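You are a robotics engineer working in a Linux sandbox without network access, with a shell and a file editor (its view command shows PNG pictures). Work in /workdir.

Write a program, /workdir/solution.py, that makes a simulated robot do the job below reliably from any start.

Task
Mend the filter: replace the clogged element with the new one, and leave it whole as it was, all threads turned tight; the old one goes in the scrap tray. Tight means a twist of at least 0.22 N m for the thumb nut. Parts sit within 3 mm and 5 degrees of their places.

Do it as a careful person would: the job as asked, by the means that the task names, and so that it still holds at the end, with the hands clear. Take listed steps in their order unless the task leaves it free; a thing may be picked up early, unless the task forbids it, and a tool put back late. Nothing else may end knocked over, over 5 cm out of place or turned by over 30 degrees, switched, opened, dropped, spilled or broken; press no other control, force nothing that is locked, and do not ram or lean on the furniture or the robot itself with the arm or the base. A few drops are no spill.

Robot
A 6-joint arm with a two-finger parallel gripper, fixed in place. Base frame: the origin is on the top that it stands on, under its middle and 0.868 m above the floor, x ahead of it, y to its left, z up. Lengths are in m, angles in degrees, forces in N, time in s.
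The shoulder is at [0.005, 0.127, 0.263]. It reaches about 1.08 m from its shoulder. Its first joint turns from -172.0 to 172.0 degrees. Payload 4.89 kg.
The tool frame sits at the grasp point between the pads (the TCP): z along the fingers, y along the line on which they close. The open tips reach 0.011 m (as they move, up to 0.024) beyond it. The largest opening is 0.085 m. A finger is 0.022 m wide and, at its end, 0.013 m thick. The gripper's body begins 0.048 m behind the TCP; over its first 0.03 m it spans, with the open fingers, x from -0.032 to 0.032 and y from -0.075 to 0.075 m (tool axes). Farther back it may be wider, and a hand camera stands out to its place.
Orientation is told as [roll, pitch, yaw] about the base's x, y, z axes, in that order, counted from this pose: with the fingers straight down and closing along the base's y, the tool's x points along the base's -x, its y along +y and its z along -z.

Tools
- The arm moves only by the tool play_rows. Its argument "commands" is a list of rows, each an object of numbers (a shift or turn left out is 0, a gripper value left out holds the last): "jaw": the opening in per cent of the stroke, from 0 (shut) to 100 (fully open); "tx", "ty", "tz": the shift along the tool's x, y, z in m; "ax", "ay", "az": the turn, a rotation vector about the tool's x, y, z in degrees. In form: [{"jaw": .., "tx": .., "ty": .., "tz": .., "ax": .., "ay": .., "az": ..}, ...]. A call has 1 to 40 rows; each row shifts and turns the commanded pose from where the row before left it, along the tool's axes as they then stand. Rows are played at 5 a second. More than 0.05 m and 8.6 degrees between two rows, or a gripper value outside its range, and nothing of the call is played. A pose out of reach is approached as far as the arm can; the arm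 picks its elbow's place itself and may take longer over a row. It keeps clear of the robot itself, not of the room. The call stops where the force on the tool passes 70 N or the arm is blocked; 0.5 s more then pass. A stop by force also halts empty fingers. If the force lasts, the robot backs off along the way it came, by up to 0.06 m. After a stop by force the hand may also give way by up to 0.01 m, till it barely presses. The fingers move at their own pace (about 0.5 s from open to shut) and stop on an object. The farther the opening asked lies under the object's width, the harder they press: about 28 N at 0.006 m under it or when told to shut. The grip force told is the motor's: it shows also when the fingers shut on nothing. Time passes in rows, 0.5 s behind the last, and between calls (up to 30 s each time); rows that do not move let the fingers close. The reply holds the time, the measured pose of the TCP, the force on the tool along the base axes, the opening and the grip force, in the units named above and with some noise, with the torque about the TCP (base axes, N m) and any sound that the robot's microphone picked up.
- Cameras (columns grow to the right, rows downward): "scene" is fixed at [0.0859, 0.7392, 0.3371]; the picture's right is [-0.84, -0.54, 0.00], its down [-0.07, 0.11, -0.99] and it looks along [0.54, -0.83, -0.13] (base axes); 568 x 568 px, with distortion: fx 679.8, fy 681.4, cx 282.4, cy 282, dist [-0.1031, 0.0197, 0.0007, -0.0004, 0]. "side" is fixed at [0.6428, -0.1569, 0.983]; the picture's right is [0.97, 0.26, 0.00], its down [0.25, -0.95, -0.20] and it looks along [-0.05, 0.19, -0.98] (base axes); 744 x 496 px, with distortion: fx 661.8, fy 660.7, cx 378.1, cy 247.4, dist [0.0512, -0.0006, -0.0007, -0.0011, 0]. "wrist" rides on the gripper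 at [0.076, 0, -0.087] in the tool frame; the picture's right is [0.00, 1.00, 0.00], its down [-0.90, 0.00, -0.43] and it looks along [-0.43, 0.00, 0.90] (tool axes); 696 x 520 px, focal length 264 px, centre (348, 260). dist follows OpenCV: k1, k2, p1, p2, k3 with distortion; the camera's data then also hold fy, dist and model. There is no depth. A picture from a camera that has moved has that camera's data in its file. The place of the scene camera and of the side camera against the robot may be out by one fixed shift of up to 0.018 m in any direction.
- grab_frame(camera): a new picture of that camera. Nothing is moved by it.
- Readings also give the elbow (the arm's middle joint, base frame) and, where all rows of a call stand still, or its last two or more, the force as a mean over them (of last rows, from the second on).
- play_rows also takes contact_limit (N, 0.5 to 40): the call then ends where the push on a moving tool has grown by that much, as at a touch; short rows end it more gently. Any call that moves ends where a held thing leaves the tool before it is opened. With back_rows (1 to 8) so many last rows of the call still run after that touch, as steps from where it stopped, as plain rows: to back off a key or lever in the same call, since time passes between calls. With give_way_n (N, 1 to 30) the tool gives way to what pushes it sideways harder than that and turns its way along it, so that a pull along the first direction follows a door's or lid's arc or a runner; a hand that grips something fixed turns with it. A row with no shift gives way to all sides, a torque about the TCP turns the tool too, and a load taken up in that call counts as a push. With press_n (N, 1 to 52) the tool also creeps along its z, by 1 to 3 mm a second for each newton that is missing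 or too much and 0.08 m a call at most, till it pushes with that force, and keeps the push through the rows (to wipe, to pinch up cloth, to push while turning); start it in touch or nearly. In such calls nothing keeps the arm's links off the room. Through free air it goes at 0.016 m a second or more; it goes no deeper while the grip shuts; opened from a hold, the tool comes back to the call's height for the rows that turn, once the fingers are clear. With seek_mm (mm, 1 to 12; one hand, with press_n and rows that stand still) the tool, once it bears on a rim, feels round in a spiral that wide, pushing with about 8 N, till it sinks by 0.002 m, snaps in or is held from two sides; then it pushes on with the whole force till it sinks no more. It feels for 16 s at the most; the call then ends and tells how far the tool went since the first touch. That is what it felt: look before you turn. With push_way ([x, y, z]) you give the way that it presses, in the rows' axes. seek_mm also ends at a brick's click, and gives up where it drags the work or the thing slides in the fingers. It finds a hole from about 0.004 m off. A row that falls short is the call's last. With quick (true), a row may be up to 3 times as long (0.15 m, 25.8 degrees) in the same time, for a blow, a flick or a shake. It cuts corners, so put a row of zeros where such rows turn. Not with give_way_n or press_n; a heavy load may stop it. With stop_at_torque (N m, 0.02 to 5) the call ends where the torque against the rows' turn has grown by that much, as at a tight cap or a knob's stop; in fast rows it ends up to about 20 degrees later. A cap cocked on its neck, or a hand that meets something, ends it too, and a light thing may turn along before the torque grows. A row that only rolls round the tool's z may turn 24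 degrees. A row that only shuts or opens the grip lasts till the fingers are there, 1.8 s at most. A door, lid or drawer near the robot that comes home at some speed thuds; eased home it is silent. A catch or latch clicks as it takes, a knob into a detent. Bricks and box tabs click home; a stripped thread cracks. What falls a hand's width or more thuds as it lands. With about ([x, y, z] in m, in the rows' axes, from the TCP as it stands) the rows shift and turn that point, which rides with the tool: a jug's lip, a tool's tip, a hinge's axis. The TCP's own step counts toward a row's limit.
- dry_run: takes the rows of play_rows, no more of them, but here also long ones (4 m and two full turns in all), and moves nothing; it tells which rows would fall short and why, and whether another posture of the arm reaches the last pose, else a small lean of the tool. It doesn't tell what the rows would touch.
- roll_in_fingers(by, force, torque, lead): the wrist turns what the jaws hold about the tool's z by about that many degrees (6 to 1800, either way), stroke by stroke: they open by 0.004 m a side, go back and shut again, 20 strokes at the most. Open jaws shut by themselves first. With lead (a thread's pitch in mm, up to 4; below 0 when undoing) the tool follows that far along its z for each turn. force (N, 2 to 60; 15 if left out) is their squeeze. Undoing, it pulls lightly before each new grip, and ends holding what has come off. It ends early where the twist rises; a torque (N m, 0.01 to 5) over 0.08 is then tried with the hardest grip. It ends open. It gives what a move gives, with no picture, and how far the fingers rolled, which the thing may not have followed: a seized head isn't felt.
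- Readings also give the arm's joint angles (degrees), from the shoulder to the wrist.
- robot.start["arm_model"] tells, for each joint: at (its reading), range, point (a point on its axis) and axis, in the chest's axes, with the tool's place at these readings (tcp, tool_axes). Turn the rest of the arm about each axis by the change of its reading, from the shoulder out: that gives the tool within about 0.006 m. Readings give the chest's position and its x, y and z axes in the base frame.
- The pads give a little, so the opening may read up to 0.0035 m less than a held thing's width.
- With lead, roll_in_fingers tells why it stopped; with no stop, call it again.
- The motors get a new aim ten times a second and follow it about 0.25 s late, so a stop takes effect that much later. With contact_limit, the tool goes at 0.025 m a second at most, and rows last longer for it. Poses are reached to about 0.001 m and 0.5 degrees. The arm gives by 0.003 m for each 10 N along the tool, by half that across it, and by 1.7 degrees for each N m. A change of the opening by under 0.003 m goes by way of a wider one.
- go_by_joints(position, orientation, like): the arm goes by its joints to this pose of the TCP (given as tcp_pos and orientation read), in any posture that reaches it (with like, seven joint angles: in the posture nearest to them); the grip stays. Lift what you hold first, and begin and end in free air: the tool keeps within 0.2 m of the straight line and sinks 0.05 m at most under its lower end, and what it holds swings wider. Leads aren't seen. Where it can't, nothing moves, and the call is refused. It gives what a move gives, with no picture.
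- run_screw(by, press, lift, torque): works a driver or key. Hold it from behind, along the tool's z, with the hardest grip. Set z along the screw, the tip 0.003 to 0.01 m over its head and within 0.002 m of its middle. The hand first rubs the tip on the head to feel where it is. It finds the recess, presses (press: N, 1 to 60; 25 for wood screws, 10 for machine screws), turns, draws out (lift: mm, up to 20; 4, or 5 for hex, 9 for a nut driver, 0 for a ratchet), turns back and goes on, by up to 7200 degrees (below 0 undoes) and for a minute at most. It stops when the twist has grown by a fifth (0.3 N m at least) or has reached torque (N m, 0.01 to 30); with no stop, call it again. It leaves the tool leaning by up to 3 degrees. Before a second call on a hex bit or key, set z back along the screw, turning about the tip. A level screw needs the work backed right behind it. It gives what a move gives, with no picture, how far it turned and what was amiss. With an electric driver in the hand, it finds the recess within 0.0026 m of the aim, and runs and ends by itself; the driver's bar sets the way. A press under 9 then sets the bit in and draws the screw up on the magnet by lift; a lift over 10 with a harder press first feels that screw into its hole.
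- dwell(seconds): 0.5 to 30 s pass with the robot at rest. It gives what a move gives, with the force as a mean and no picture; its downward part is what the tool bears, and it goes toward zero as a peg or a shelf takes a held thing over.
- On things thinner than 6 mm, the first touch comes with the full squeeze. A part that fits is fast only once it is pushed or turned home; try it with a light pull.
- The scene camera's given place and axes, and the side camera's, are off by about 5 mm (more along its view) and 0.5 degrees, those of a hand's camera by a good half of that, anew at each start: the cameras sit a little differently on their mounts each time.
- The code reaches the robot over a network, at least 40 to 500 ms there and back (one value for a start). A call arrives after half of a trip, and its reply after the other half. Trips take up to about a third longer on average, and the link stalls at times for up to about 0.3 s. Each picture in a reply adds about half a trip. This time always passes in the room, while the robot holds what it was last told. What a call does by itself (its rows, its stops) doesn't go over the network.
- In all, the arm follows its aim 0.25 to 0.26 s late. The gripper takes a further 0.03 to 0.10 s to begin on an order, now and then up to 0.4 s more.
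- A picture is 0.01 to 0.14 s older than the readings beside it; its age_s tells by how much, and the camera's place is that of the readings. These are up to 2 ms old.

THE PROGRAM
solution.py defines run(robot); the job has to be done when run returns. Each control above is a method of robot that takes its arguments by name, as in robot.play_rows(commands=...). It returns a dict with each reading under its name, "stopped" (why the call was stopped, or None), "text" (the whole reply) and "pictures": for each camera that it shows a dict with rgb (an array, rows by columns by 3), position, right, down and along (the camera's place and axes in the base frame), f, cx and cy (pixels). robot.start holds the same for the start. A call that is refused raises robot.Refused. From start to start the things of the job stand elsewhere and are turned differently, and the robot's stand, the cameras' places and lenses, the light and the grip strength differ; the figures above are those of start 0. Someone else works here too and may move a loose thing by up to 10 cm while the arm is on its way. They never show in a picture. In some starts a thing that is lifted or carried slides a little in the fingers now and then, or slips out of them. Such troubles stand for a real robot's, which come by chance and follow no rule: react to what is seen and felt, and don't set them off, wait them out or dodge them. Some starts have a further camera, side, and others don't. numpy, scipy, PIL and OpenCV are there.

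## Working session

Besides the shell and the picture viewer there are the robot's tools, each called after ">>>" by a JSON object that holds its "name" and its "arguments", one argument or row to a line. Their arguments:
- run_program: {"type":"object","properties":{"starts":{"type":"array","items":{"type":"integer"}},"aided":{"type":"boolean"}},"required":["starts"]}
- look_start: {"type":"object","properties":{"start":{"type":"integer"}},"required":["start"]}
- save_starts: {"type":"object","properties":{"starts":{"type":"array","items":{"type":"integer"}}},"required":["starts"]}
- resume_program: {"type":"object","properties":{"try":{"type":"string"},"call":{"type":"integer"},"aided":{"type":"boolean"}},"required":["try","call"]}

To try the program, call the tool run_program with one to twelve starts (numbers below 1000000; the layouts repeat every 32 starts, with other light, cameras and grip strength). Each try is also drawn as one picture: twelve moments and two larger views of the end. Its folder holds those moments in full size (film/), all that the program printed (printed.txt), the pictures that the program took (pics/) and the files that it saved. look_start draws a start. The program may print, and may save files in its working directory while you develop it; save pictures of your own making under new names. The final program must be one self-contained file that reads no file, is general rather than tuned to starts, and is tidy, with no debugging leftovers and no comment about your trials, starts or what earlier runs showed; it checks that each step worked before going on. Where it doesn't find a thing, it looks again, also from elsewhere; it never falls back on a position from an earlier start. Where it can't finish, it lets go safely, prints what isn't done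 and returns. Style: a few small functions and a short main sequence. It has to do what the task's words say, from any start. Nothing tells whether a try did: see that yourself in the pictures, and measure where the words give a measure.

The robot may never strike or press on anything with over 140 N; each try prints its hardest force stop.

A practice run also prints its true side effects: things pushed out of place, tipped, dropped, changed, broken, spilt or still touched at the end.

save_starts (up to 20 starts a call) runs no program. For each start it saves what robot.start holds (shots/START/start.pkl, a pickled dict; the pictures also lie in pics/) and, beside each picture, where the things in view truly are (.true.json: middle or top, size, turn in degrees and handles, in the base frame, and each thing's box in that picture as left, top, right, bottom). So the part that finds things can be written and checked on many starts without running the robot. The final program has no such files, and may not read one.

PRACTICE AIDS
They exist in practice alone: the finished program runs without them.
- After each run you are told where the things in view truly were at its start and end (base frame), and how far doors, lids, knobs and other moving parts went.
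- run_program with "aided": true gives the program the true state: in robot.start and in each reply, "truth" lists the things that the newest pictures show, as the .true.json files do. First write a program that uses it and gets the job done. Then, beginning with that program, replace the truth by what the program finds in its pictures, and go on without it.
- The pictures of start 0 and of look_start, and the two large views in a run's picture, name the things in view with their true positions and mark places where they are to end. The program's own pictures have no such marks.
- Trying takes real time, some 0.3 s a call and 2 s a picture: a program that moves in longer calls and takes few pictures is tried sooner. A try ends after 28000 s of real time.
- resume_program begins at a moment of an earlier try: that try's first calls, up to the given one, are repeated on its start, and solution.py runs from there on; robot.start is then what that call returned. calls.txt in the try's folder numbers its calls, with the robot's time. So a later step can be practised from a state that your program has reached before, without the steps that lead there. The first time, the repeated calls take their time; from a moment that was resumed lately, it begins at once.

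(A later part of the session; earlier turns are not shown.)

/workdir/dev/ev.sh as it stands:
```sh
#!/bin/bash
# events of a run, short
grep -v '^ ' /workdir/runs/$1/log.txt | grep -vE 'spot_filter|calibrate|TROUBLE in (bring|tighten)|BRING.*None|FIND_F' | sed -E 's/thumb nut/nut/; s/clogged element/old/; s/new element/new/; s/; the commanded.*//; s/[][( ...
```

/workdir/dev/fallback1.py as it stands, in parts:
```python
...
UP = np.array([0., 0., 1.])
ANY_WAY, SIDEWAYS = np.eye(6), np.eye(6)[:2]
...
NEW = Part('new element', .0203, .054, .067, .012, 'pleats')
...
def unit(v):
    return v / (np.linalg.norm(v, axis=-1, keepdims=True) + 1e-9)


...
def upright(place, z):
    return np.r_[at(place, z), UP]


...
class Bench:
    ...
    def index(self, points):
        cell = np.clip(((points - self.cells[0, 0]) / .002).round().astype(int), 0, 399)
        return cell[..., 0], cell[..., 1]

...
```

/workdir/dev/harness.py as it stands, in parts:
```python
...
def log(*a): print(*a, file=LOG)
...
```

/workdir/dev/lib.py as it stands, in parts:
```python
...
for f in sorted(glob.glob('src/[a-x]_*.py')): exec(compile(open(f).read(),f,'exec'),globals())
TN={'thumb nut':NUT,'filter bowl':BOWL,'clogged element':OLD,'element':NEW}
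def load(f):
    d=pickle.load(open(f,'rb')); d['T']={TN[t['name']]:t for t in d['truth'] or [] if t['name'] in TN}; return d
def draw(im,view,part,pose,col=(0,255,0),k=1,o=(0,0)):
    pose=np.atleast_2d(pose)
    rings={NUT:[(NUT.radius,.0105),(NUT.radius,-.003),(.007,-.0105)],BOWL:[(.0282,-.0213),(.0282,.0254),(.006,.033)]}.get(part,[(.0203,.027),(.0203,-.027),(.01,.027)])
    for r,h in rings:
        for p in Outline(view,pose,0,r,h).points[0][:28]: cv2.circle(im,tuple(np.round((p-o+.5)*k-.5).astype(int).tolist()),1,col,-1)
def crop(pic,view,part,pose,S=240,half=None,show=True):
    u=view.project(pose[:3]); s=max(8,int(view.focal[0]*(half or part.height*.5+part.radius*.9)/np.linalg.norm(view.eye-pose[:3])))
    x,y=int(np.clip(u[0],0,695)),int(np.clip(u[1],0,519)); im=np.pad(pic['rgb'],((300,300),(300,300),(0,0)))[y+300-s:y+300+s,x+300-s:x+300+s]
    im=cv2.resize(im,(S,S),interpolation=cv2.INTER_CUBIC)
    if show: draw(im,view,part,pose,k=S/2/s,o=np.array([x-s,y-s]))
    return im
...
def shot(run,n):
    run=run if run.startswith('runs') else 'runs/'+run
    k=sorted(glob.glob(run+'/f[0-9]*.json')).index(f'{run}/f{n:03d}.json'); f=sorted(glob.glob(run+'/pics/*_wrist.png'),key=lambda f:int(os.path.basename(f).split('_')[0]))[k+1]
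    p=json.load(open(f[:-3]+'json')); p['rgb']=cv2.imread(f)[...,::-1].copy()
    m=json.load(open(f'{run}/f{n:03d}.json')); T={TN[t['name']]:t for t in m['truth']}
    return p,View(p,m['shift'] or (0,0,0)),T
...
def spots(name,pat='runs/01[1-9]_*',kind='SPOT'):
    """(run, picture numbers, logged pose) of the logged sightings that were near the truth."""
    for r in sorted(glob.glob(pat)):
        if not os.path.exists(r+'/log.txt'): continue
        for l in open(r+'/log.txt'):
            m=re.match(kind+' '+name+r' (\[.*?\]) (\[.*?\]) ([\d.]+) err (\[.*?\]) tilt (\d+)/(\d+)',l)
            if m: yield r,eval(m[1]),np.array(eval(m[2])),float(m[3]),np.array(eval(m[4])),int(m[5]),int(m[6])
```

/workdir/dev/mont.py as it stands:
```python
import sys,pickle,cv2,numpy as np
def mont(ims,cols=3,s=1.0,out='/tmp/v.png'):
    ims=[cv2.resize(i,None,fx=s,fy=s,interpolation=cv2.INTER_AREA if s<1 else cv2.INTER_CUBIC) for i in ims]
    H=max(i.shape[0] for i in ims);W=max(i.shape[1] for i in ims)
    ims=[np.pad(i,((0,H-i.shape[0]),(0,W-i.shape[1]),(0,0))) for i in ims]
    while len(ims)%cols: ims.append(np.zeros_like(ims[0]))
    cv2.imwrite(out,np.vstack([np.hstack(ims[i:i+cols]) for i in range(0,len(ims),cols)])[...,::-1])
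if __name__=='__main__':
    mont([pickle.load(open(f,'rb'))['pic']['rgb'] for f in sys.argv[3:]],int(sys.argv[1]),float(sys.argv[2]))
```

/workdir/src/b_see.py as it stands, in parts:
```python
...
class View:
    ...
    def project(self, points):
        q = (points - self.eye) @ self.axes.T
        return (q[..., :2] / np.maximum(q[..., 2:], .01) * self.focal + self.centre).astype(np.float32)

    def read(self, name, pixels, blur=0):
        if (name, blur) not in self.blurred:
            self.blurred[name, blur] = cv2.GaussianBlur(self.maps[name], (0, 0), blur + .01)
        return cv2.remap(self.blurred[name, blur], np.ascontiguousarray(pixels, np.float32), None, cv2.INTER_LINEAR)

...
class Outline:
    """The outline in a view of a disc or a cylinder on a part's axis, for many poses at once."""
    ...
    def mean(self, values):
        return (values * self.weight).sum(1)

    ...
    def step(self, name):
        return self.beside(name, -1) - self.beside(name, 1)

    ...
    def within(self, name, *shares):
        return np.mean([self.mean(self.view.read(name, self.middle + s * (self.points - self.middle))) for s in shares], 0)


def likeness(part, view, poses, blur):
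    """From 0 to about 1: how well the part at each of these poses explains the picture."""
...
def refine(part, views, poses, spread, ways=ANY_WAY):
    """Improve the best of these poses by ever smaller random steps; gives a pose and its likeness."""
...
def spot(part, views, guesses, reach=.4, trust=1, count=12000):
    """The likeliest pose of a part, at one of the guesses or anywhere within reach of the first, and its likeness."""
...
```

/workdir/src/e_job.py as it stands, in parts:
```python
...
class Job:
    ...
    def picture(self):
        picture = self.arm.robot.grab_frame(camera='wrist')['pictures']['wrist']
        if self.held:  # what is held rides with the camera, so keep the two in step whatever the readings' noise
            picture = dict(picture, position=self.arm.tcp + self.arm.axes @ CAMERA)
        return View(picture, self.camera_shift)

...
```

```bash
cd /workdir && cat > dev/t21.py <<'EOF'
exec(open('dev/lib.py').read())
r='029_start162'
ims=[]
for n in (14,16,80,82):
    p,v,T=shot(r,n); im=p['rgb'].copy()
    pose=np.array([.82,-.128,.02,.928,.372,0]) if n<20 else np.array([.838,-.137,.022,.92,-.328,.214])
    draw(im,v,NEW,pose); ims.append(im)
    t=np.r_[.437,.003,.027,0,0,1.]
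    print(n,v.project(t[:3]),likeness(NEW,v,np.array([pose,t]),0))
cv2.imwrite('dev/o.png',np.vstack([np.hstack(ims[:2]),np.hstack(ims[2:])])[...,::-1])
vs=[shot(r,n)[1] for n in (14,16)]
print(refine(NEW,vs,t,.004))
for k in range(3): print(spot(NEW,vs,upright(np.array([.75,.136,0]),.027)))
EOF
OMP_NUM_THREADS=1 python3 dev/t21.py
```

```text
14 [203.8446  233.38225] [0.45350369 0.53077738]
16 [509.1022  126.61164] [0.32303376 0.31600254]
80 [-187.96744  213.03319] [0.56690647 0.        ]
82 [900.47314 197.40756] [0.38884752 0.        ]
(array([ 0.4314786 ,  0.00193597,  0.0215026 , -0.01178783,  0.01980362,
        0.9997344 ]), np.float64(0.6585046896002702))
(array([ 0.82508747, -0.12498487,  0.0203    ,  0.8235808 ,  0.56719897,
        0.        ]), np.float64(0.6194788612694534))
(array([ 0.82507929, -0.12492362,  0.0203    , -0.82318835, -0.56776839,
        0.        ]), np.float64(0.6195336591368693))
(array([ 0.82643179, -0.12511776,  0.0203    , -0.84690453, -0.53174497,
        0.        ]), np.float64(0.6168415254738228))
```

View /workdir/dev/o.png

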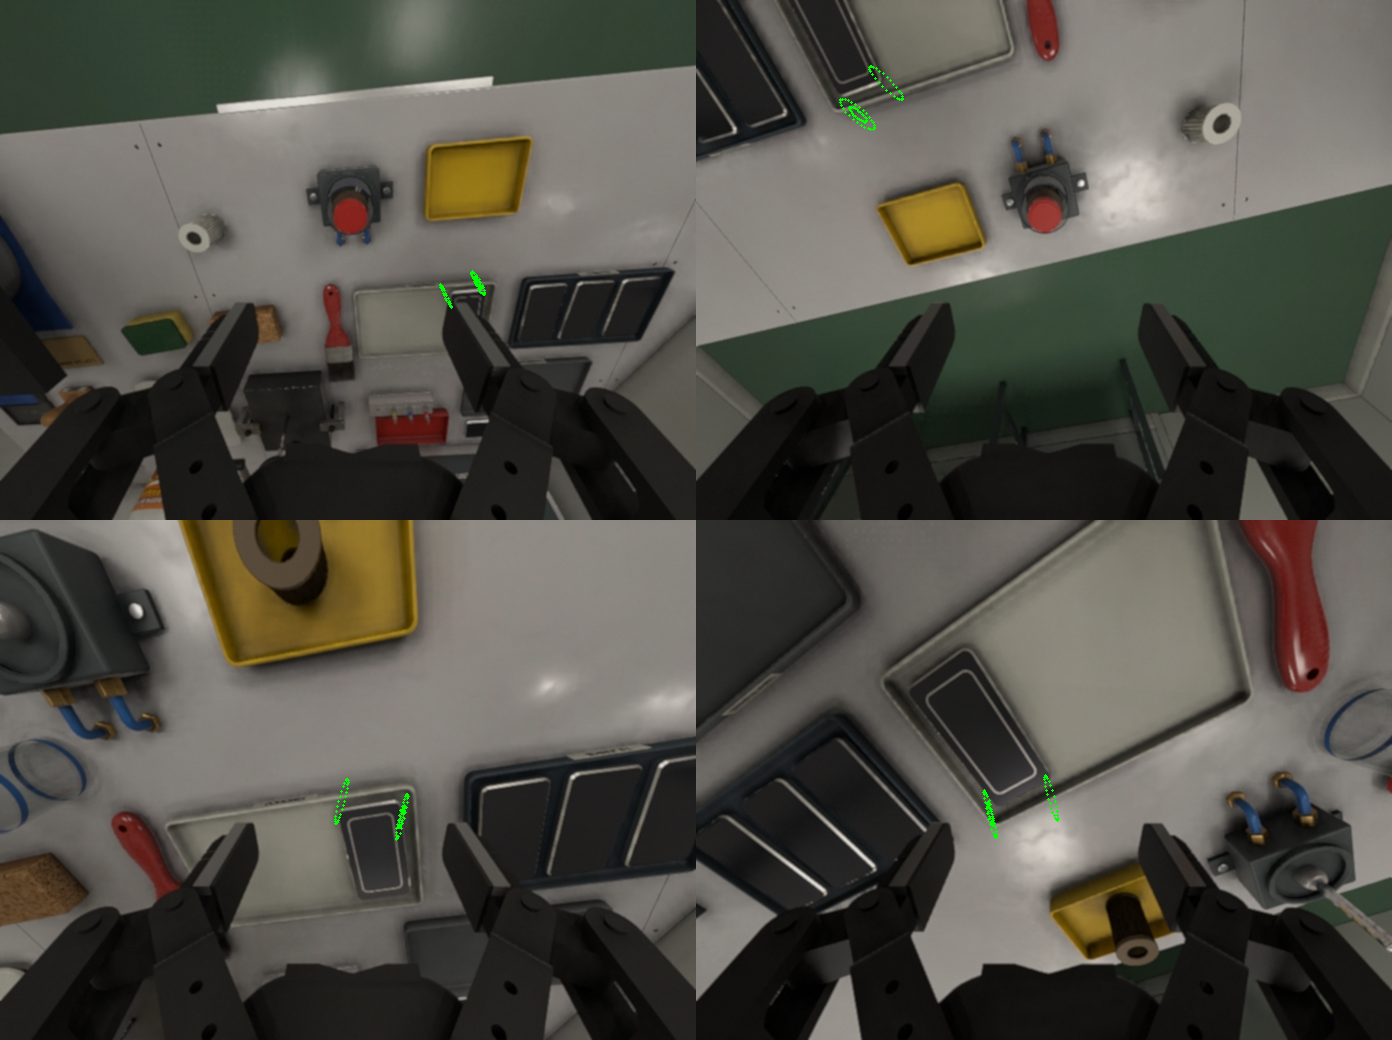

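```bash
cd /workdir && cat > dev/t22.py <<'EOF'
exec(open('dev/lib.py').read())
ims=[]
def parts(view,poses,blur=0):
    part=NEW; top=part.height/2
    def outline(radius,*h): return Outline(view,poses,blur,radius,*h)
    facing = (unit(view.eye - poses[:, :3]) * poses[:, 3:]).sum(1)
    end = np.sign(facing)[:, None, None] * top
    body, cap, hole = outline(part.radius, -top, top), outline(part.radius, end), outline(.01, end)
    end_on = np.minimum(np.abs(facing) * 1.5, 1)
    bore = end_on * hole.mean(np.tanh(-hole.step('light') / .6))
    edges = sum(o.mean(np.tanh(np.abs(o.step('light')) / .1)) for o in (body, cap)) / 2
    return np.round(np.r_[facing,edges,body.within('pale',.7,.9),bore,body.within('pleats',.3,.6)],2)
for r,ns,pose,score,err,t1,t2 in spots('new element','runs/0[12]*'):
    if t1>30 or t2>30 or np.linalg.norm(err)>30:
        if '162' in r and ns[0]>95: continue
        try: S=[shot(r,n) for n in ns]
        except Exception as e: continue
        print(r[5:],ns,score,err.round(),t1,t2,*[parts(v,pose[None]) for p,v,T in S])
        ims+= [crop(p,v,NEW,pose,S=140,show=False) for p,v,T in S]
ims+=[ims[0]*0]*(-len(ims)%10)
cv2.imwrite('dev/o.png',np.vstack([np.hstack(ims[i:i+10]) for i in range(0,len(ims),10)])[...,::-1])
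EOF
OMP_NUM_THREADS=1 python3 dev/t22.py
```

```text
019_start66 [215, 217] 0.48 [  3. -13.   0.] 90 90 [-0.06  0.48  1.    0.    0.27] [0.11 0.7  0.95 0.   0.47]
019_start66 [219, 221] 0.72 [ 1.  4. -9.] 90 90 [-0.09  0.67  1.   -0.    0.72] [-0.    0.57  1.   -0.    0.13]
019_start66 [236, 238] 0.45 [-0.  2.  0.] 90 90 [-0.41  0.48  1.    0.24  0.08] [0.52 0.73 0.94 0.5  0.26]
027_start152 [106, 108] 0.77 [0. 0. 0.] 90 90 [0.1  0.72 0.99 0.01 0.64] [0.33 0.86 0.98 0.23 0.35]
027_start152 [110, 112] 0.89 [ 12.   8. -15.] 75 90 [0.24 0.54 0.95 0.08 0.46] [ 0.    0.79  0.99 -0.    0.85]
027_start152 [122, 124] 0.88 [0. 1. 0.] 90 90 [-0.23  0.83  1.    0.09  0.74] [ 0.16  0.8   0.98 -0.02  0.55]
027_start152 [134, 136] 0.77 [1. 1. 0.] 90 90 [-0.02  0.65  0.97  0.    0.59] [0.19 0.64 0.96 0.03 0.84]
027_start152 [146, 148] 0.79 [1. 4. 0.] 90 90 [-0.17  0.66  0.99  0.03  0.76] [0.   0.62 0.98 0.   0.61]
027_start152 [164, 166] 0.88 [ 1. -2.  0.] 90 90 [ 0.06  0.73  1.   -0.01  0.65] [0.03 0.63 0.98 0.   0.76]
027_start152 [187, 189] 1.0 [1. 0. 2.] 0 180 [0.89 0.89 0.98 0.86 0.45] [0.9  0.63 1.   0.58 0.38]
027_start152 [206, 208] 0.8 [-0.  1.  1.] 0 180 [0.86 0.67 0.9  0.79 0.39] [0.87 0.8  0.99 0.76 0.23]
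029_start160 [98, 100] 0.67 [ 2. -1.  0.] 90 90 [0.33 0.78 0.96 0.07 0.25] [0.08 0.86 0.95 0.   0.59]
029_start160 [102, 104] 0.85 [ 0. -1.  0.] 90 90 [-0.23  0.77  0.92  0.05  0.81] [ 0.09  0.97  1.   -0.01  0.33]
029_start161 [118, 120] 0.94 [-1. -1.  0.] 90 90 [ 0.05  0.93  0.95 -0.    0.65] [0.29 0.92 0.96 0.24 0.29]
029_start161 [122, 124] 0.9 [-0.  0.  0.] 90 90 [-0.09  0.91  1.   -0.    0.51] [0.26 0.79 0.99 0.11 0.76]
029_start161 [137, 139] 0.99 [0. 0. 0.] 90 90 [0.2  0.71 1.   0.03 0.61] [-0.01  0.82  0.99 -0.    0.79]
029_start161 [155, 157] 0.69 [1. 1. 0.] 0 180 [0.88 0.84 0.95 0.7  0.33] [0.88 0.55 0.99 0.72 0.22]
029_start161 [174, 176] 0.81 [ 1.  0. -1.] 0 180 [0.86 0.67 0.87 0.75 0.33] [0.86 0.83 0.99 0.79 0.25]
029_start162 [14, 16] 0.69 [ 383. -131.   -7.] 90 0 [-0.13  0.49  0.83 -0.    0.67] [-0.34  0.58  0.87  0.02  0.44]
029_start162 [80, 82] 0.49 [ 401. -140.   -5.] 78 0 [ 0.01  0.64  0.79 -0.    0.56] [0.01 0.51 0.94 0.   0.35]
029_start162 [90, 92] 0.49 [ 399. -149.   -9.] 90 0 [-0.09  0.56  0.76 -0.    0.38] [-0.09  0.46  0.89  0.    0.44]
029_start163 [14, 16] 0.66 [ 2. -6. -5.] 73 0 [-0.04  0.58  0.96  0.    0.57] [-0.    0.55  0.96  0.    0.67]
```

View /workdir/dev/o.png

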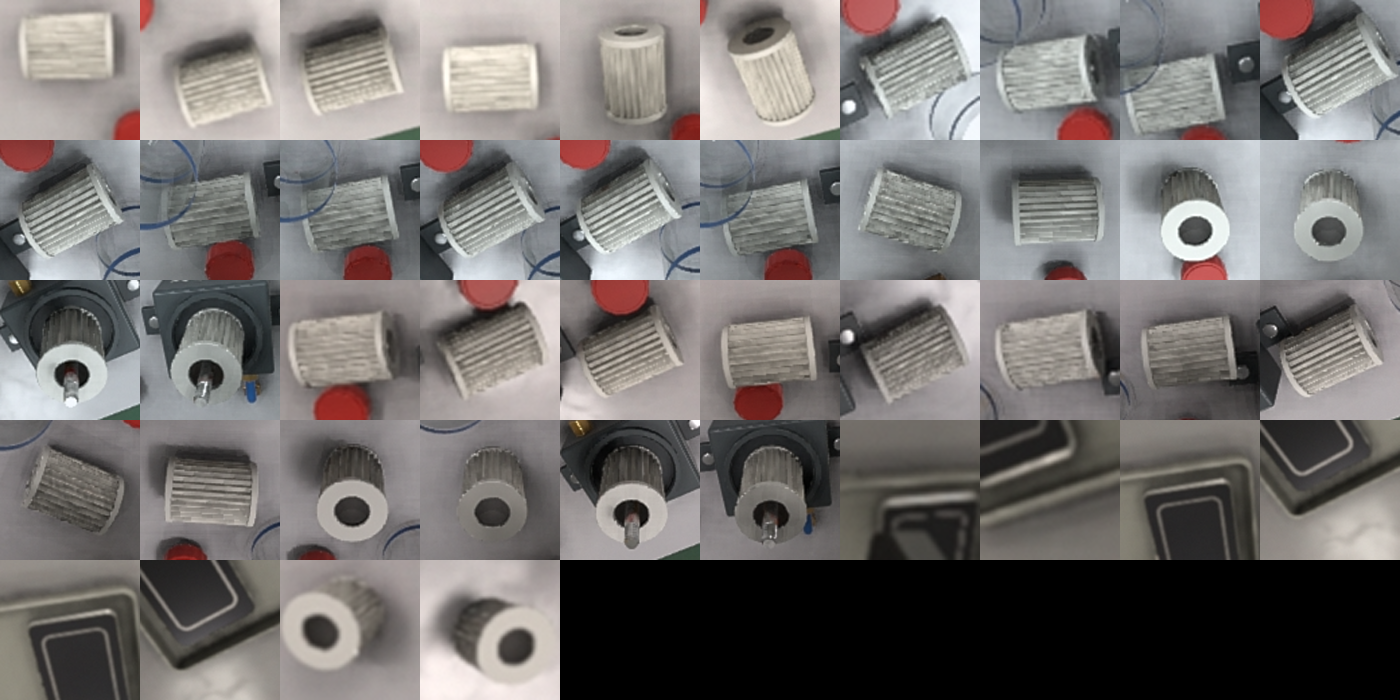

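```bash
cd /workdir && cat > dev/t23.py <<'EOF'
exec(open('dev/lib.py').read())
if len(sys.argv)>2: exec(open(sys.argv[2]).read())
seen=set(); k=0; out=[]
for r,ns,pose,score,err,t1,t2 in spots('new element','runs/02[0-9]*'):
    st=r.split('start')[1]
    if st in seen or ns[0]>20: continue
    seen.add(st); k+=1
    if k%2!=int(sys.argv[1]): continue
    S=[shot(r,n) for n in ns]; vs=[s[1] for s in S]
    true=pose[:3]-err/1000
    l=[x for x in open(r+'/log.txt') if x.startswith('SURVEY')][0]; fil=np.array(eval(re.search(r'\[.*?\]',l)[0]))
    up=refine(NEW,vs,np.r_[true,UP],.004,ANY_WAY[:3])[1]
    _r=refine
    def refine(part,views,poses,spread,ways=ANY_WAY):
        poses=np.atleast_2d(poses)
        if len(poses)>1000: poses=poses[np.linalg.norm(poses[:,:2]-true[:2],axis=1)>.06]
        return _r(part,views,poses,spread,ways)
    fp,fs=spot(NEW,vs,upright(fil,.027))
    refine=_r
    p,s=spot(NEW,vs,upright(fil,.027))
    print(st,f'true {up:.2f} false {fs:.2f} {fp[5]:.1f} | {s:.2f} {np.linalg.norm(p[:3]-true)*1000:.0f} {p[5]:.1f}',end=' ;; ',flush=True)
EOF
export OMP_NUM_THREADS=1; (python3 dev/t23.py 0 > dev/o0.txt & python3 dev/t23.py 1 > dev/o1.txt; wait); cat dev/o0.txt dev/o1.txt
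```

```text
98 true 1.01 false 0.64 0.0 | 0.97 1 1.0 ;; 135 true 0.94 false 0.59 0.0 | 0.86 1 1.0 ;; 138 true 0.77 false 0.59 0.0 | 0.77 6 1.0 ;; 140 true 0.59 false 0.61 0.0 | 0.57 5 1.0 ;; 144 true 0.94 false 0.55 0.0 | 0.91 2 1.0 ;; 147 true 1.05 false 0.57 0.0 | 1.04 1 1.0 ;; 149 true 1.03 false 0.61 0.0 | 1.03 2 1.0 ;; 152 true 1.10 false 0.59 0.0 | 1.07 0 1.0 ;; 155 true 0.78 false 0.56 0.0 | 0.73 2 1.0 ;; 157 true 1.14 false 0.65 0.0 | 1.12 2 1.0 ;; 159 true 0.85 false 0.68 0.0 | 0.86 3 1.0 ;; 161 true 0.97 false 0.62 0.0 | 0.92 0 1.0 ;; 163 true 0.59 false 0.58 0.0 | 0.64 9 0.3 ;; 165 true 0.94 false 0.57 0.0 | 0.93 6 1.0 ;; 173 true 0.95 false 0.54 0.0 | 0.93 1 1.0 ;; 177 true 1.18 false 0.65 0.0 | 1.15 3 1.0 ;; 109 true 1.01 false 0.57 0.0 | 1.01 6 1.0 ;; 134 true 0.85 false 0.65 0.0 | 0.79 2 1.0 ;; 136 true 0.97 false 0.64 0.0 | 0.98 6 1.0 ;; 139 true 0.79 false 0.63 0.0 | 0.80 7 1.0 ;; 143 true 0.82 false 0.57 0.0 | 0.85 7 1.0 ;; 146 true 0.85 false 0.60 0.0 | 0.84 1 1.0 ;; 148 true 1.11 false 0.62 0.0 | 1.00 1 1.0 ;; 151 true 0.83 false 0.61 0.0 | 0.80 1 1.0 ;; 154 true 1.14 false 0.64 0.0 | 1.03 2 1.0 ;; 156 true 0.86 false 0.64 0.0 | 0.81 1 1.0 ;; 158 true 0.87 false 0.60 0.0 | 0.84 2 1.0 ;; 160 true 0.80 false 0.59 0.0 | 0.80 1 1.0 ;; 162 true 0.65 false 0.69 0.0 | 0.62 410 0.0 ;; 164 true 0.88 false 0.57 0.0 | 0.88 6 1.0 ;; 169 true 0.90 false 0.59 0.0 | 0.83 1 1.0 ;; 174 true 1.14 false 0.58 0.0 | 1.04 1 1.0 ;; 
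```

```bash
cd /workdir && cat > dev/t24.py <<'EOF'
exec(open('dev/lib.py').read())
# collect lying element samples (true and false) once
out=[]; seen=set(); k=0
for r,ns,pose,score,err,t1,t2 in spots('new element','runs/0[12]*'):
    if t1>30 and t2>30 and np.linalg.norm(err)<8 and sys.argv[1]=='0': out.append(('true',r,ns,pose))
    if np.linalg.norm(err)>100 and sys.argv[1]=='0': out.append(('falseclose' if ns[0]>20 else 'false',r,ns,pose))
    st=r.split('start')[1]
    if st in seen or ns[0]>20 or r<'runs/020': continue
    seen.add(st); k+=1
    if k%2!=int(sys.argv[1]): continue
    vs=[shot(r,n)[1] for n in ns]; true=pose[:3]-err/1000
    l=[x for x in open(r+'/log.txt') if x.startswith('SURVEY')][0]; fil=np.array(eval(re.search(r'\[.*?\]',l)[0]))
    _r=refine
    def refine(part,views,poses,spread,ways=ANY_WAY):
        poses=np.atleast_2d(poses)
        if len(poses)>1000: poses=poses[np.linalg.norm(poses[:,:2]-true[:2],axis=1)>.06]
        return _r(part,views,poses,spread,ways)
    out.append(('false',r,ns,spot(NEW,vs,upright(fil,.027))[0])); refine=_r
pickle.dump(out,open(f'dev/ly{sys.argv[1]}.pkl','wb'))
EOF
export OMP_NUM_THREADS=1; (python3 dev/t24.py 0 & python3 dev/t24.py 1; wait)
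cat > dev/t25.py <<'EOF'
exec(open('dev/lib.py').read())
D=pickle.load(open('dev/ly0.pkl','rb'))+pickle.load(open('dev/ly1.pkl','rb'))
ims=[]
for kind,r,ns,pose in sorted(D,key=lambda d:d[0]):
    f=[]
    for n in ns:
        p,v,T=shot(r,n)
        b=Outline(v,pose[None],0,.0203,-.027,.027)
        val=np.hstack([v.read('light',b.middle+s*(b.points-b.middle),1) for s in (.3,.55,.8)])
        f+=[val.std(),val.mean(),b.within('pleats',.3,.6)[0]]
        if kind=='false' and len(ims)<40: ims.append(crop(p,v,NEW,pose,S=120,show=False))
    print(kind[:6],r[-3:],' '.join(f'{x:.2f}'.replace('0.','.') for x in f),end=' | ')
cv2.imwrite('dev/o.png',np.vstack([np.hstack(ims[i:i+10]) for i in range(0,len(ims),10)])[...,::-1])
EOF
python3 dev/t25.py
```

```text
false t98 .40 -.38 .55 .41 -.24 .75 | false 135 .39 -.41 .51 .42 -.21 .72 | false 138 .10 -.24 .45 .13 -.23 .50 | false 140 .15 -.41 .72 .30 -.43 .35 | false 144 .33 -.64 .49 .28 -.44 .60 | false 147 .36 -.57 .60 .39 -.59 .49 | false 149 .44 -.10 .56 .40 -.39 .47 | false 152 .35 -.42 .53 .38 -.25 .69 | false 155 .37 -.36 .63 .37 -.24 .58 | false 157 .45 -.13 .63 .39 -.40 .61 | false 159 .40 -.40 .49 .42 -.20 .66 | false 161 .32 -.52 .57 .38 -.43 .52 | false 162 .31 -.49 .67 .33 -.59 .44 | false 163 .24 -.42 .76 .30 -.39 .50 | false 165 .39 -.38 .50 .40 -.17 .66 | false 173 .31 -.45 .39 .24 -.44 .69 | false 177 .48 -.21 .68 .38 -.49 .55 | false 109 .16 -.21 .42 .09 -.16 .44 | false 134 .20 -.44 .70 .37 -.66 .46 | false 136 .38 -.44 .46 .43 -.22 .64 | false 139 .44 -.26 .63 .41 -.41 .55 | false 143 .33 -.63 .47 .26 -.46 .72 | false 146 .44 -.26 .65 .41 -.40 .52 | false 148 .11 -.22 .48 .14 -.20 .50 | false 151 .31 -.52 .48 .36 -.31 .70 | false 154 .39 -.40 .69 .43 -.21 .60 | false 156 .21 -.49 .72 .34 -.48 .35 | false 158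 .37 -.35 .60 .39 -.11 .60 | false 160 .28 -.47 .63 .37 -.55 .55 | false 162 .19 -.44 .71 .29 -.43 .40 | false 164 .26 -.52 .67 .36 -.45 .42 | false 169 .43 -.10 .54 .43 -.44 .45 | false 174 .45 -.46 .44 .46 -.25 .57 | falsec 162 .38 -.65 .56 .41 -.32 .35 | falsec 162 .36 -.68 .38 .40 -.53 .44 | falsec 162 .46 -.52 .34 .34 -.58 .49 | falsec 162 .33 -.58 .51 .44 -.50 .35 | falsec 162 .31 -.52 .58 .47 -.26 .33 | falsec 162 .31 -.74 .38 .40 -.49 .45 | falsec 162 .49 -.26 .36 .32 -.54 .56 | falsec 162 .31 -.58 .52 .42 -.60 .35 | falsec 162 .47 -.32 .32 .33 -.57 .53 | falsec 162 .32 -.56 .62 .43 -.50 .34 | true t66 .16 -.07 .08 .30 -.03 .26 | true 152 .14 -.03 .64 .14 .11 .35 | true 152 .20 -.11 .74 .16 -.39 .55 | true 152 .17 -.25 .59 .24 -.12 .84 | true 152 .19 -.08 .76 .17 -.28 .61 | true 152 .10 -.30 .65 .21 -.08 .76 | true 160 .20 .02 .25 .24 -.08 .59 | true 160 .23 -.11 .81 .13 -.15 .33 | true 161 .24 -.13 .65 .11 .12 .29 | true 161 .16 -.14 .51 .23 -.15 .76 | true 161 .15 -.36 .61 .21 -.13 .79 | 
```

View /workdir/dev/o.png

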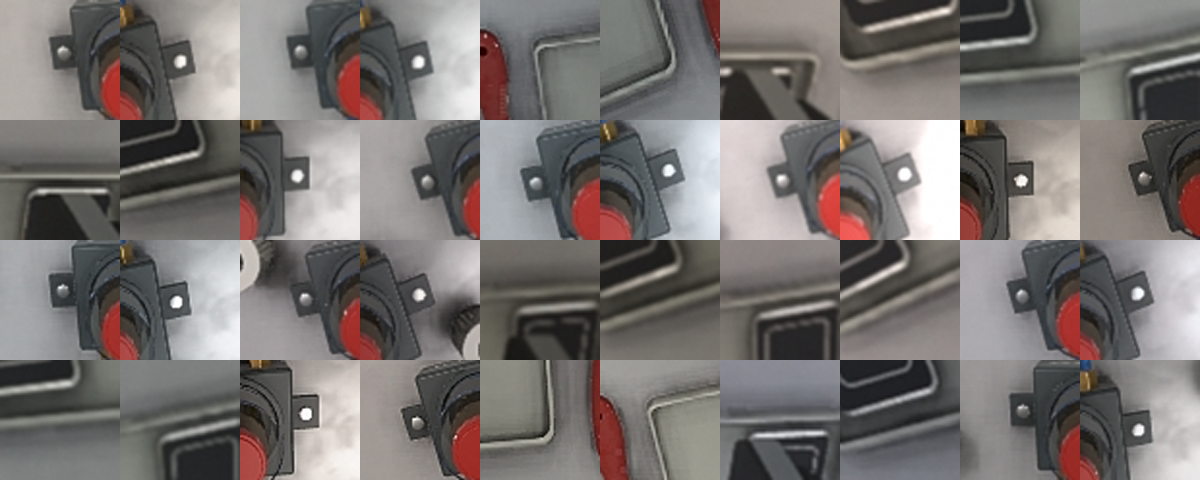

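```bash
cd /workdir && cat > dev/t26.py <<'EOF'
exec(open('dev/lib.py').read())
D=pickle.load(open('dev/ly0.pkl','rb'))+pickle.load(open('dev/ly1.pkl','rb'))
G=lambda m,s:cv2.GaussianBlur(m,(0,0),s)
R={}
for kind,r,ns,pose in sorted(D,key=lambda d:d[0]):
    f=[]
    for n in ns:
        p,v,T=shot(r,n); L=v.maps['light']
        b=Outline(v,pose[None],0,.0203,-.027,.027)
        grain=np.abs(L-G(L,1.5)); pale=cv2.erode(v.maps['pale'],np.ones((3,3)))
        coarse=np.abs(G(L,1.5)-G(L,3))
        o=[]
        for m in (v.maps['pleats'],
                  pale*np.clip((G(grain,2)-G(coarse,2))/.03,0,1),
                  pale*np.clip((G(grain,2)-1.2*G(coarse,2))/.02,0,1),
                  pale*np.clip((G(grain,2)-1.5*G(coarse,2))/.02,0,1),
                  pale*np.clip(G(grain,2)/(G(coarse,2)+.003)-1.2,0,1),
                  ):
            v.maps['x']=m.astype(np.float32); v.blurred={}
            o.append(b.within('x',.3,.6)[0])
        f.append(o)
    R.setdefault(kind,[]).append(np.mean(f,0))
for k,v in R.items(): print(k); print(np.percentile(v,[0,10,50,90,100],axis=0).round(2))
EOF
OMP_NUM_THREADS=1 python3 dev/t26.py
```

```text
false
[[0.43 0.06 0.05 0.01 0.02]
 [0.5  0.16 0.07 0.02 0.03]
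 [0.58 0.32 0.22 0.04 0.07]
 [0.62 0.45 0.4  0.18 0.15]
 [0.65 0.54 0.47 0.37 0.37]]
falseclose
[[0.41 0.02 0.   0.   0.  ]
 [0.41 0.02 0.   0.   0.  ]
 [0.43 0.03 0.   0.   0.  ]
 [0.46 0.04 0.   0.   0.  ]
 [0.48 0.04 0.   0.   0.  ]]
true
[[0.17 0.28 0.31 0.23 0.29]
 [0.42 0.51 0.54 0.45 0.48]
 [0.64 0.78 0.8  0.69 0.71]
 [0.7  0.87 0.9  0.8  0.8 ]
 [0.72 0.89 0.9  0.86 0.86]]
```

```bash
cd /workdir && dev/ev.sh 029_start163 | tail -42 | head -20; grep -B3 "in pick something" runs/029_start163/log.txt | grep "^ " | cut -c1-200 | head -12; cat > dev/t27.py <<'EOF'
exec(open('dev/lib.py').read())
r='029_start163'
ns=[int(re.search(r'\[(\d+)\]',l)[1]) for l in open('runs/'+r+'/log.txt') if l.startswith('FIT pick thumb nut')]
print(ns)
ims=[shot(r,n)[0]['rgb'] for n in (ns[0]-3,ns[0],ns[1],ns[-1])]
cv2.imwrite('dev/o.png',cv2.resize(np.vstack([np.hstack(ims[:2]),np.hstack(ims[2:])])[...,::-1],None,fx=.8,fy=.8))
EOF
python3 dev/t27.py
```

```text
BRING bowl filter True
SPOT nut 132 134 .528 -.08 .01 0 0 1.0 .79 err -.3 -.7 -.5 tilt 0/0 17s
FIT pick nut 137 1.6 -.5 0 .79 err 1.4 -1.2 -.5 tilt 0/0
FIT correct_hold nut 141 .4 0 0 .6 err .7 -.5 -.5 tilt 0/1
PICK nut -.1 -.2 -.1 hold 0 0 .018 0 0 -1.0 err .7 -.5 -.5 tilt 0/1
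DROPPED travel 6 .6 -.016 .176
TROUBLE in put the held thing left the tool
SPOT nut 150 152 .558 -.181 .014 -.661 .117 .741 .54 err 181.8 6.9 -3.2 tilt 42/90 6s
SPOT nut 154 156 .553 -.184 .014 .661 .117 .741 .35 err 176.9 3.9 -3.2 tilt 42/90 13s
SPOT nut 158 160 .558 -.181 .014 -.661 .117 .741 .51 err 181.5 6.9 -3.2 tilt 42/90 19s
SPOT nut 162 164 .553 -.185 .014 .661 .117 .741 .33 err 176.7 3.1 -3.2 tilt 42/90 11s
SPOT nut 166 168 .557 -.182 .014 -.631 .23 .741 .51 err 181.5 5.9 -3.2 tilt 42/90 8s
SPOT nut 170 172 .553 -.268 .014 .514 .431 .741 .32 err 176.8 -79.6 -3.2 tilt 42/90 10s
SPOT nut 174 176 .552 -.273 .01 0 0 1.0 .39 err 176.1 -85.3 -6.5 tilt 0/90 6s
SPOT nut 178 180 .373 -.185 .017 .983 -.185 0 .44 err -3.1 3.1 0 tilt 90/90 6s
SPOT nut 182 184 .377 -.188 .017 .97 -.244 0 .71 err 1.0 .1 0 tilt 90/90 6s
FIT pick nut 187 -3.0 .8 0 .55 err -2.1 1.0 0 tilt 90/90
TROUBLE in pick something is in the way of the fingers at the nut
SPOT nut 195 197 .376 -.188 .017 .964 -.267 0 .7 err .3 .1 0 tilt 90/90 6s
FIT pick nut 200 -2.2 -.6 0 .55 err -1.8 -.5 0 tilt 90/90
 188 play  1 t 697.3 [0.3893, -0.1902, 0.0683] [0.2, 50.0, -13.8] F [0.7, -0.5, 0.1] 0.02 gap 0.0558 j [-38.7, 34.9, -16.7]   
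 189 play {'contact_limit': 5} 11 t 699.2 [0.3903, -0.1913, 0.0516] [0.2, 50.0, -13.8] F [0.4, 0.0, 0.3] 0.05 gap 0.0558 j [-38.6, 36.8, -16.6]   stopped in row 6: the force on the tool changed by as 
 201 play  1 t 732.0 [0.3912, -0.1929, 0.0669] [-0.3, 50.1, -16.0] F [-0.9, 0.7, -0.2] 0.0 gap 0.0561 j [-39.2, 35.2, -15.5]   
 202 play {'contact_limit': 5} 10 t 733.9 [0.3898, -0.1934, 0.0501] [-0.5, 50.1, -16.1] F [0.7, -0.5, 1.2] 0.04 gap 0.0563 j [-39.2, 37.1, -15.4]   stopped in row 6: the force on the tool changed by a
 214 play  1 t 768.6 [0.3922, -0.1927, 0.0689] [-0.2, 50.0, -15.3] F [-0.2, 0.0, 0.5] 0.01 gap 0.0564 j [-38.9, 35.2, -15.7]   
 215 play {'contact_limit': 5} 10 t 770.5 [0.3928, -0.1923, 0.051] [-0.3, 49.9, -15.6] F [-0.2, -0.1, 1.0] -0.02 gap 0.0564 j [-38.8, 37.2, -15.6]   stopped in row 6: the force on the tool changed by 
 227 play  1 t 804.4 [0.3899, -0.1918, 0.0678] [-0.1, 49.9, -15.8] F [0.3, -0.7, 0.4] 0.0 gap 0.0563 j [-39.2, 35.1, -15.6]   
 228 play {'contact_limit': 5} 11 t 806.4 [0.3905, -0.1914, 0.0514] [-0.2, 50.0, -16.0] F [0.0, -0.2, 0.2] 0.0 gap 0.0563 j [-39.1, 37.0, -15.4]   stopped in row 6: the force on the tool changed by as
 240 play  1 t 841.1 [0.3898, -0.1902, 0.066] [0.1, 50.0, -14.2] F [-0.2, 0.5, 0.3] 0.02 gap 0.0563 j [-38.8, 35.2, -16.4]   
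 241 play {'contact_limit': 5} 10 t 842.9 [0.3923, -0.192, 0.0512] [0.0, 49.9, -14.3] F [0.2, -0.2, 0.3] 0.01 gap 0.0563 j [-38.6, 37.0, -16.2]   stopped in row 6: the force on the tool changed by as 
 253 play  1 t 876.0 [0.3888, -0.1911, 0.0673] [-0.1, 50.1, -15.3] F [0.0, 0.7, 0.1] -0.01 gap 0.0562 j [-39.1, 35.2, -15.9]   
 254 play {'contact_limit': 5} 10 t 877.9 [0.3884, -0.1931, 0.0511] [-0.2, 50.2, -15.4] F [0.0, -0.5, 0.8] 0.02 gap 0.0562 j [-39.2, 37.1, -15.8]   stopped in row 6: the force on the tool changed by a
[137, 187, 200, 213, 226, 239, 252, 265, 278, 291]
```

View /workdir/dev/o.png

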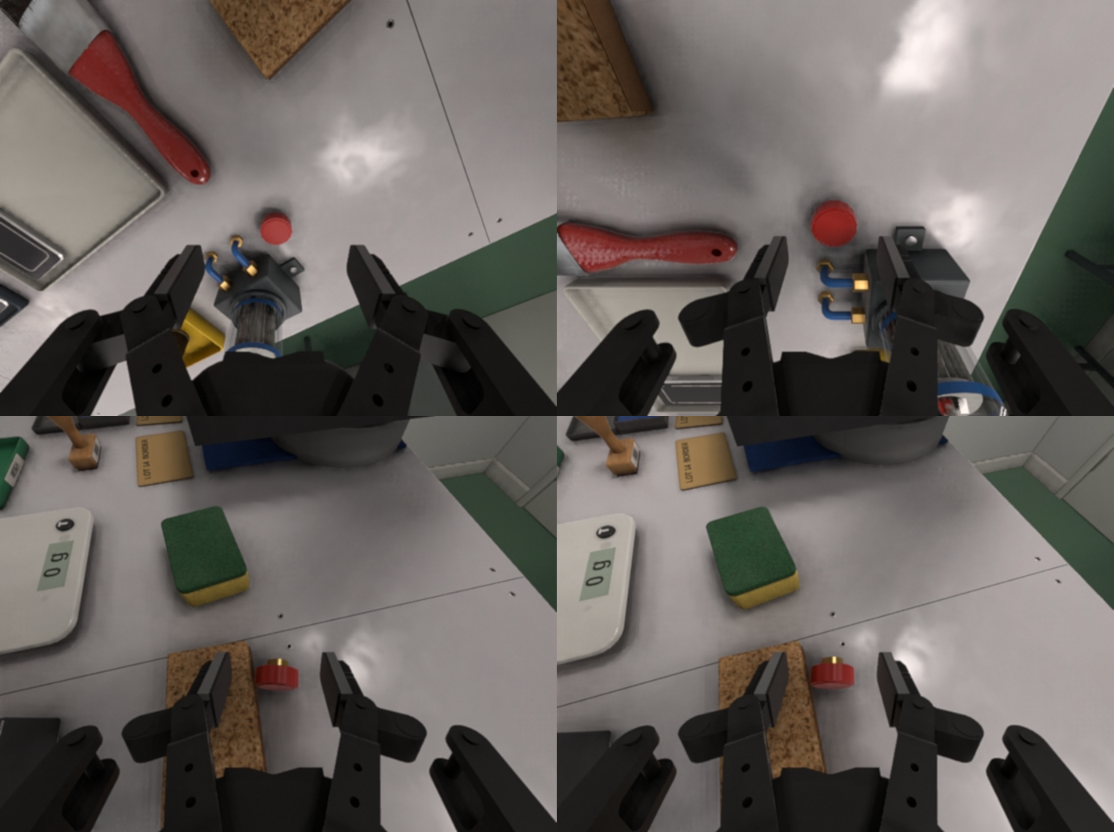

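```bash
cd /workdir && cat > dev/t28.py <<'EOF'
exec(open('dev/lib.py').read())
for name in ('thumb nut','bowl','clogged element','new element'):
    G={}
    for r,ns,pose,score,err,t1,t2 in spots(name,'runs/02[1-9]*'):
        p=json.load(open(sorted(glob.glob(r+'/pics/*_wrist.json'),key=lambda f:int(os.path.basename(f).split('_')[0]))[sorted(glob.glob(r+'/f[0-9]*.json')).index(f'{r}/f{ns[0]:03d}.json')+1]))
        far=p['position'][2]-pose[2]>.28
        ok=np.linalg.norm(err)<20
        key=('far' if far else 'near','true' if ok else 'FALSE', '' if not ok else 'filter' if pose[2]>.055 else 'up' if t2<10 or t2>170 else 'lying')
        G.setdefault(key,[]).append(score)
    for k in sorted(G): print(name,k,len(G[k]),np.sort(G[k])[:6] if k[1]=='true' else np.sort(G[k])[::-1][:12],np.median(G[k]).round(2))
EOF
OMP_NUM_THREADS=1 python3 dev/t28.py
```

```text
thumb nut ('far', 'FALSE', '') 3 [0.54 0.51 0.51] 0.51
thumb nut ('far', 'true', 'lying') 1 [0.44] 0.44
thumb nut ('far', 'true', 'up') 2 [0.75 0.81] 0.78
thumb nut ('near', 'FALSE', '') 4 [0.39 0.35 0.33 0.32] 0.34
thumb nut ('near', 'true', 'filter') 92 [0.79 0.79 0.84 0.86 0.86 0.86] 0.93
thumb nut ('near', 'true', 'lying') 16 [0.68 0.69 0.69 0.69 0.7  0.71] 0.72
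thumb nut ('near', 'true', 'up') 69 [0.69 0.69 0.7  0.71 0.76 0.78] 0.86
bowl ('far', 'FALSE', '') 17 [0.34 0.27 0.25 0.24 0.24 0.24 0.21 0.21 0.18 0.17 0.16 0.16] 0.18
bowl ('far', 'true', 'filter') 2 [0.24 0.33] 0.29
bowl ('far', 'true', 'lying') 2 [0.85 0.94] 0.9
bowl ('far', 'true', 'up') 1 [0.48] 0.48
bowl ('near', 'FALSE', '') 6 [0.21 0.18 0.16 0.15 0.12 0.08] 0.16
bowl ('near', 'true', 'filter') 71 [0.28 0.29 0.3  0.3  0.31 0.31] 0.38
bowl ('near', 'true', 'lying') 13 [0.76 0.76 0.8  0.81 0.81 0.82] 0.85
bowl ('near', 'true', 'up') 82 [0.38 0.42 0.43 0.45 0.47 0.48] 0.68
clogged element ('far', 'FALSE', '') 1 [0.43] 0.43
clogged element ('far', 'true', 'filter') 2 [0.53 0.68] 0.6
clogged element ('far', 'true', 'lying') 1 [0.72] 0.72
clogged element ('far', 'true', 'up') 12 [0.42 0.44 0.44 0.47 0.47 0.51] 0.51
clogged element ('near', 'FALSE', '') 2 [0.38 0.38] 0.38
clogged element ('near', 'true', 'filter') 42 [0.44 0.45 0.46 0.47 0.49 0.5 ] 0.66
clogged element ('near', 'true', 'lying') 2 [0.56 0.83] 0.7
clogged element ('near', 'true', 'up') 71 [0.33 0.33 0.34 0.35 0.35 0.36] 0.44
new element ('far', 'FALSE', '') 2 [0.89 0.69] 0.79
new element ('far', 'true', 'lying') 3 [0.67 0.77 0.94] 0.77
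new element ('far', 'true', 'up') 31 [0.57 0.66 0.73 0.79 0.79 0.8 ] 0.86
new element ('near', 'FALSE', '') 10 [0.54 0.53 0.53 0.52 0.52 0.51 0.5  0.49 0.49 0.49] 0.52
new element ('near', 'true', 'filter') 29 [0.53 0.55 0.56 0.57 0.58 0.62] 0.74
new element ('near', 'true', 'lying') 7 [0.77 0.79 0.85 0.88 0.88 0.9 ] 0.88
new element ('near', 'true', 'up') 50 [0.49 0.49 0.59 0.6  0.61 0.63] 0.82
```

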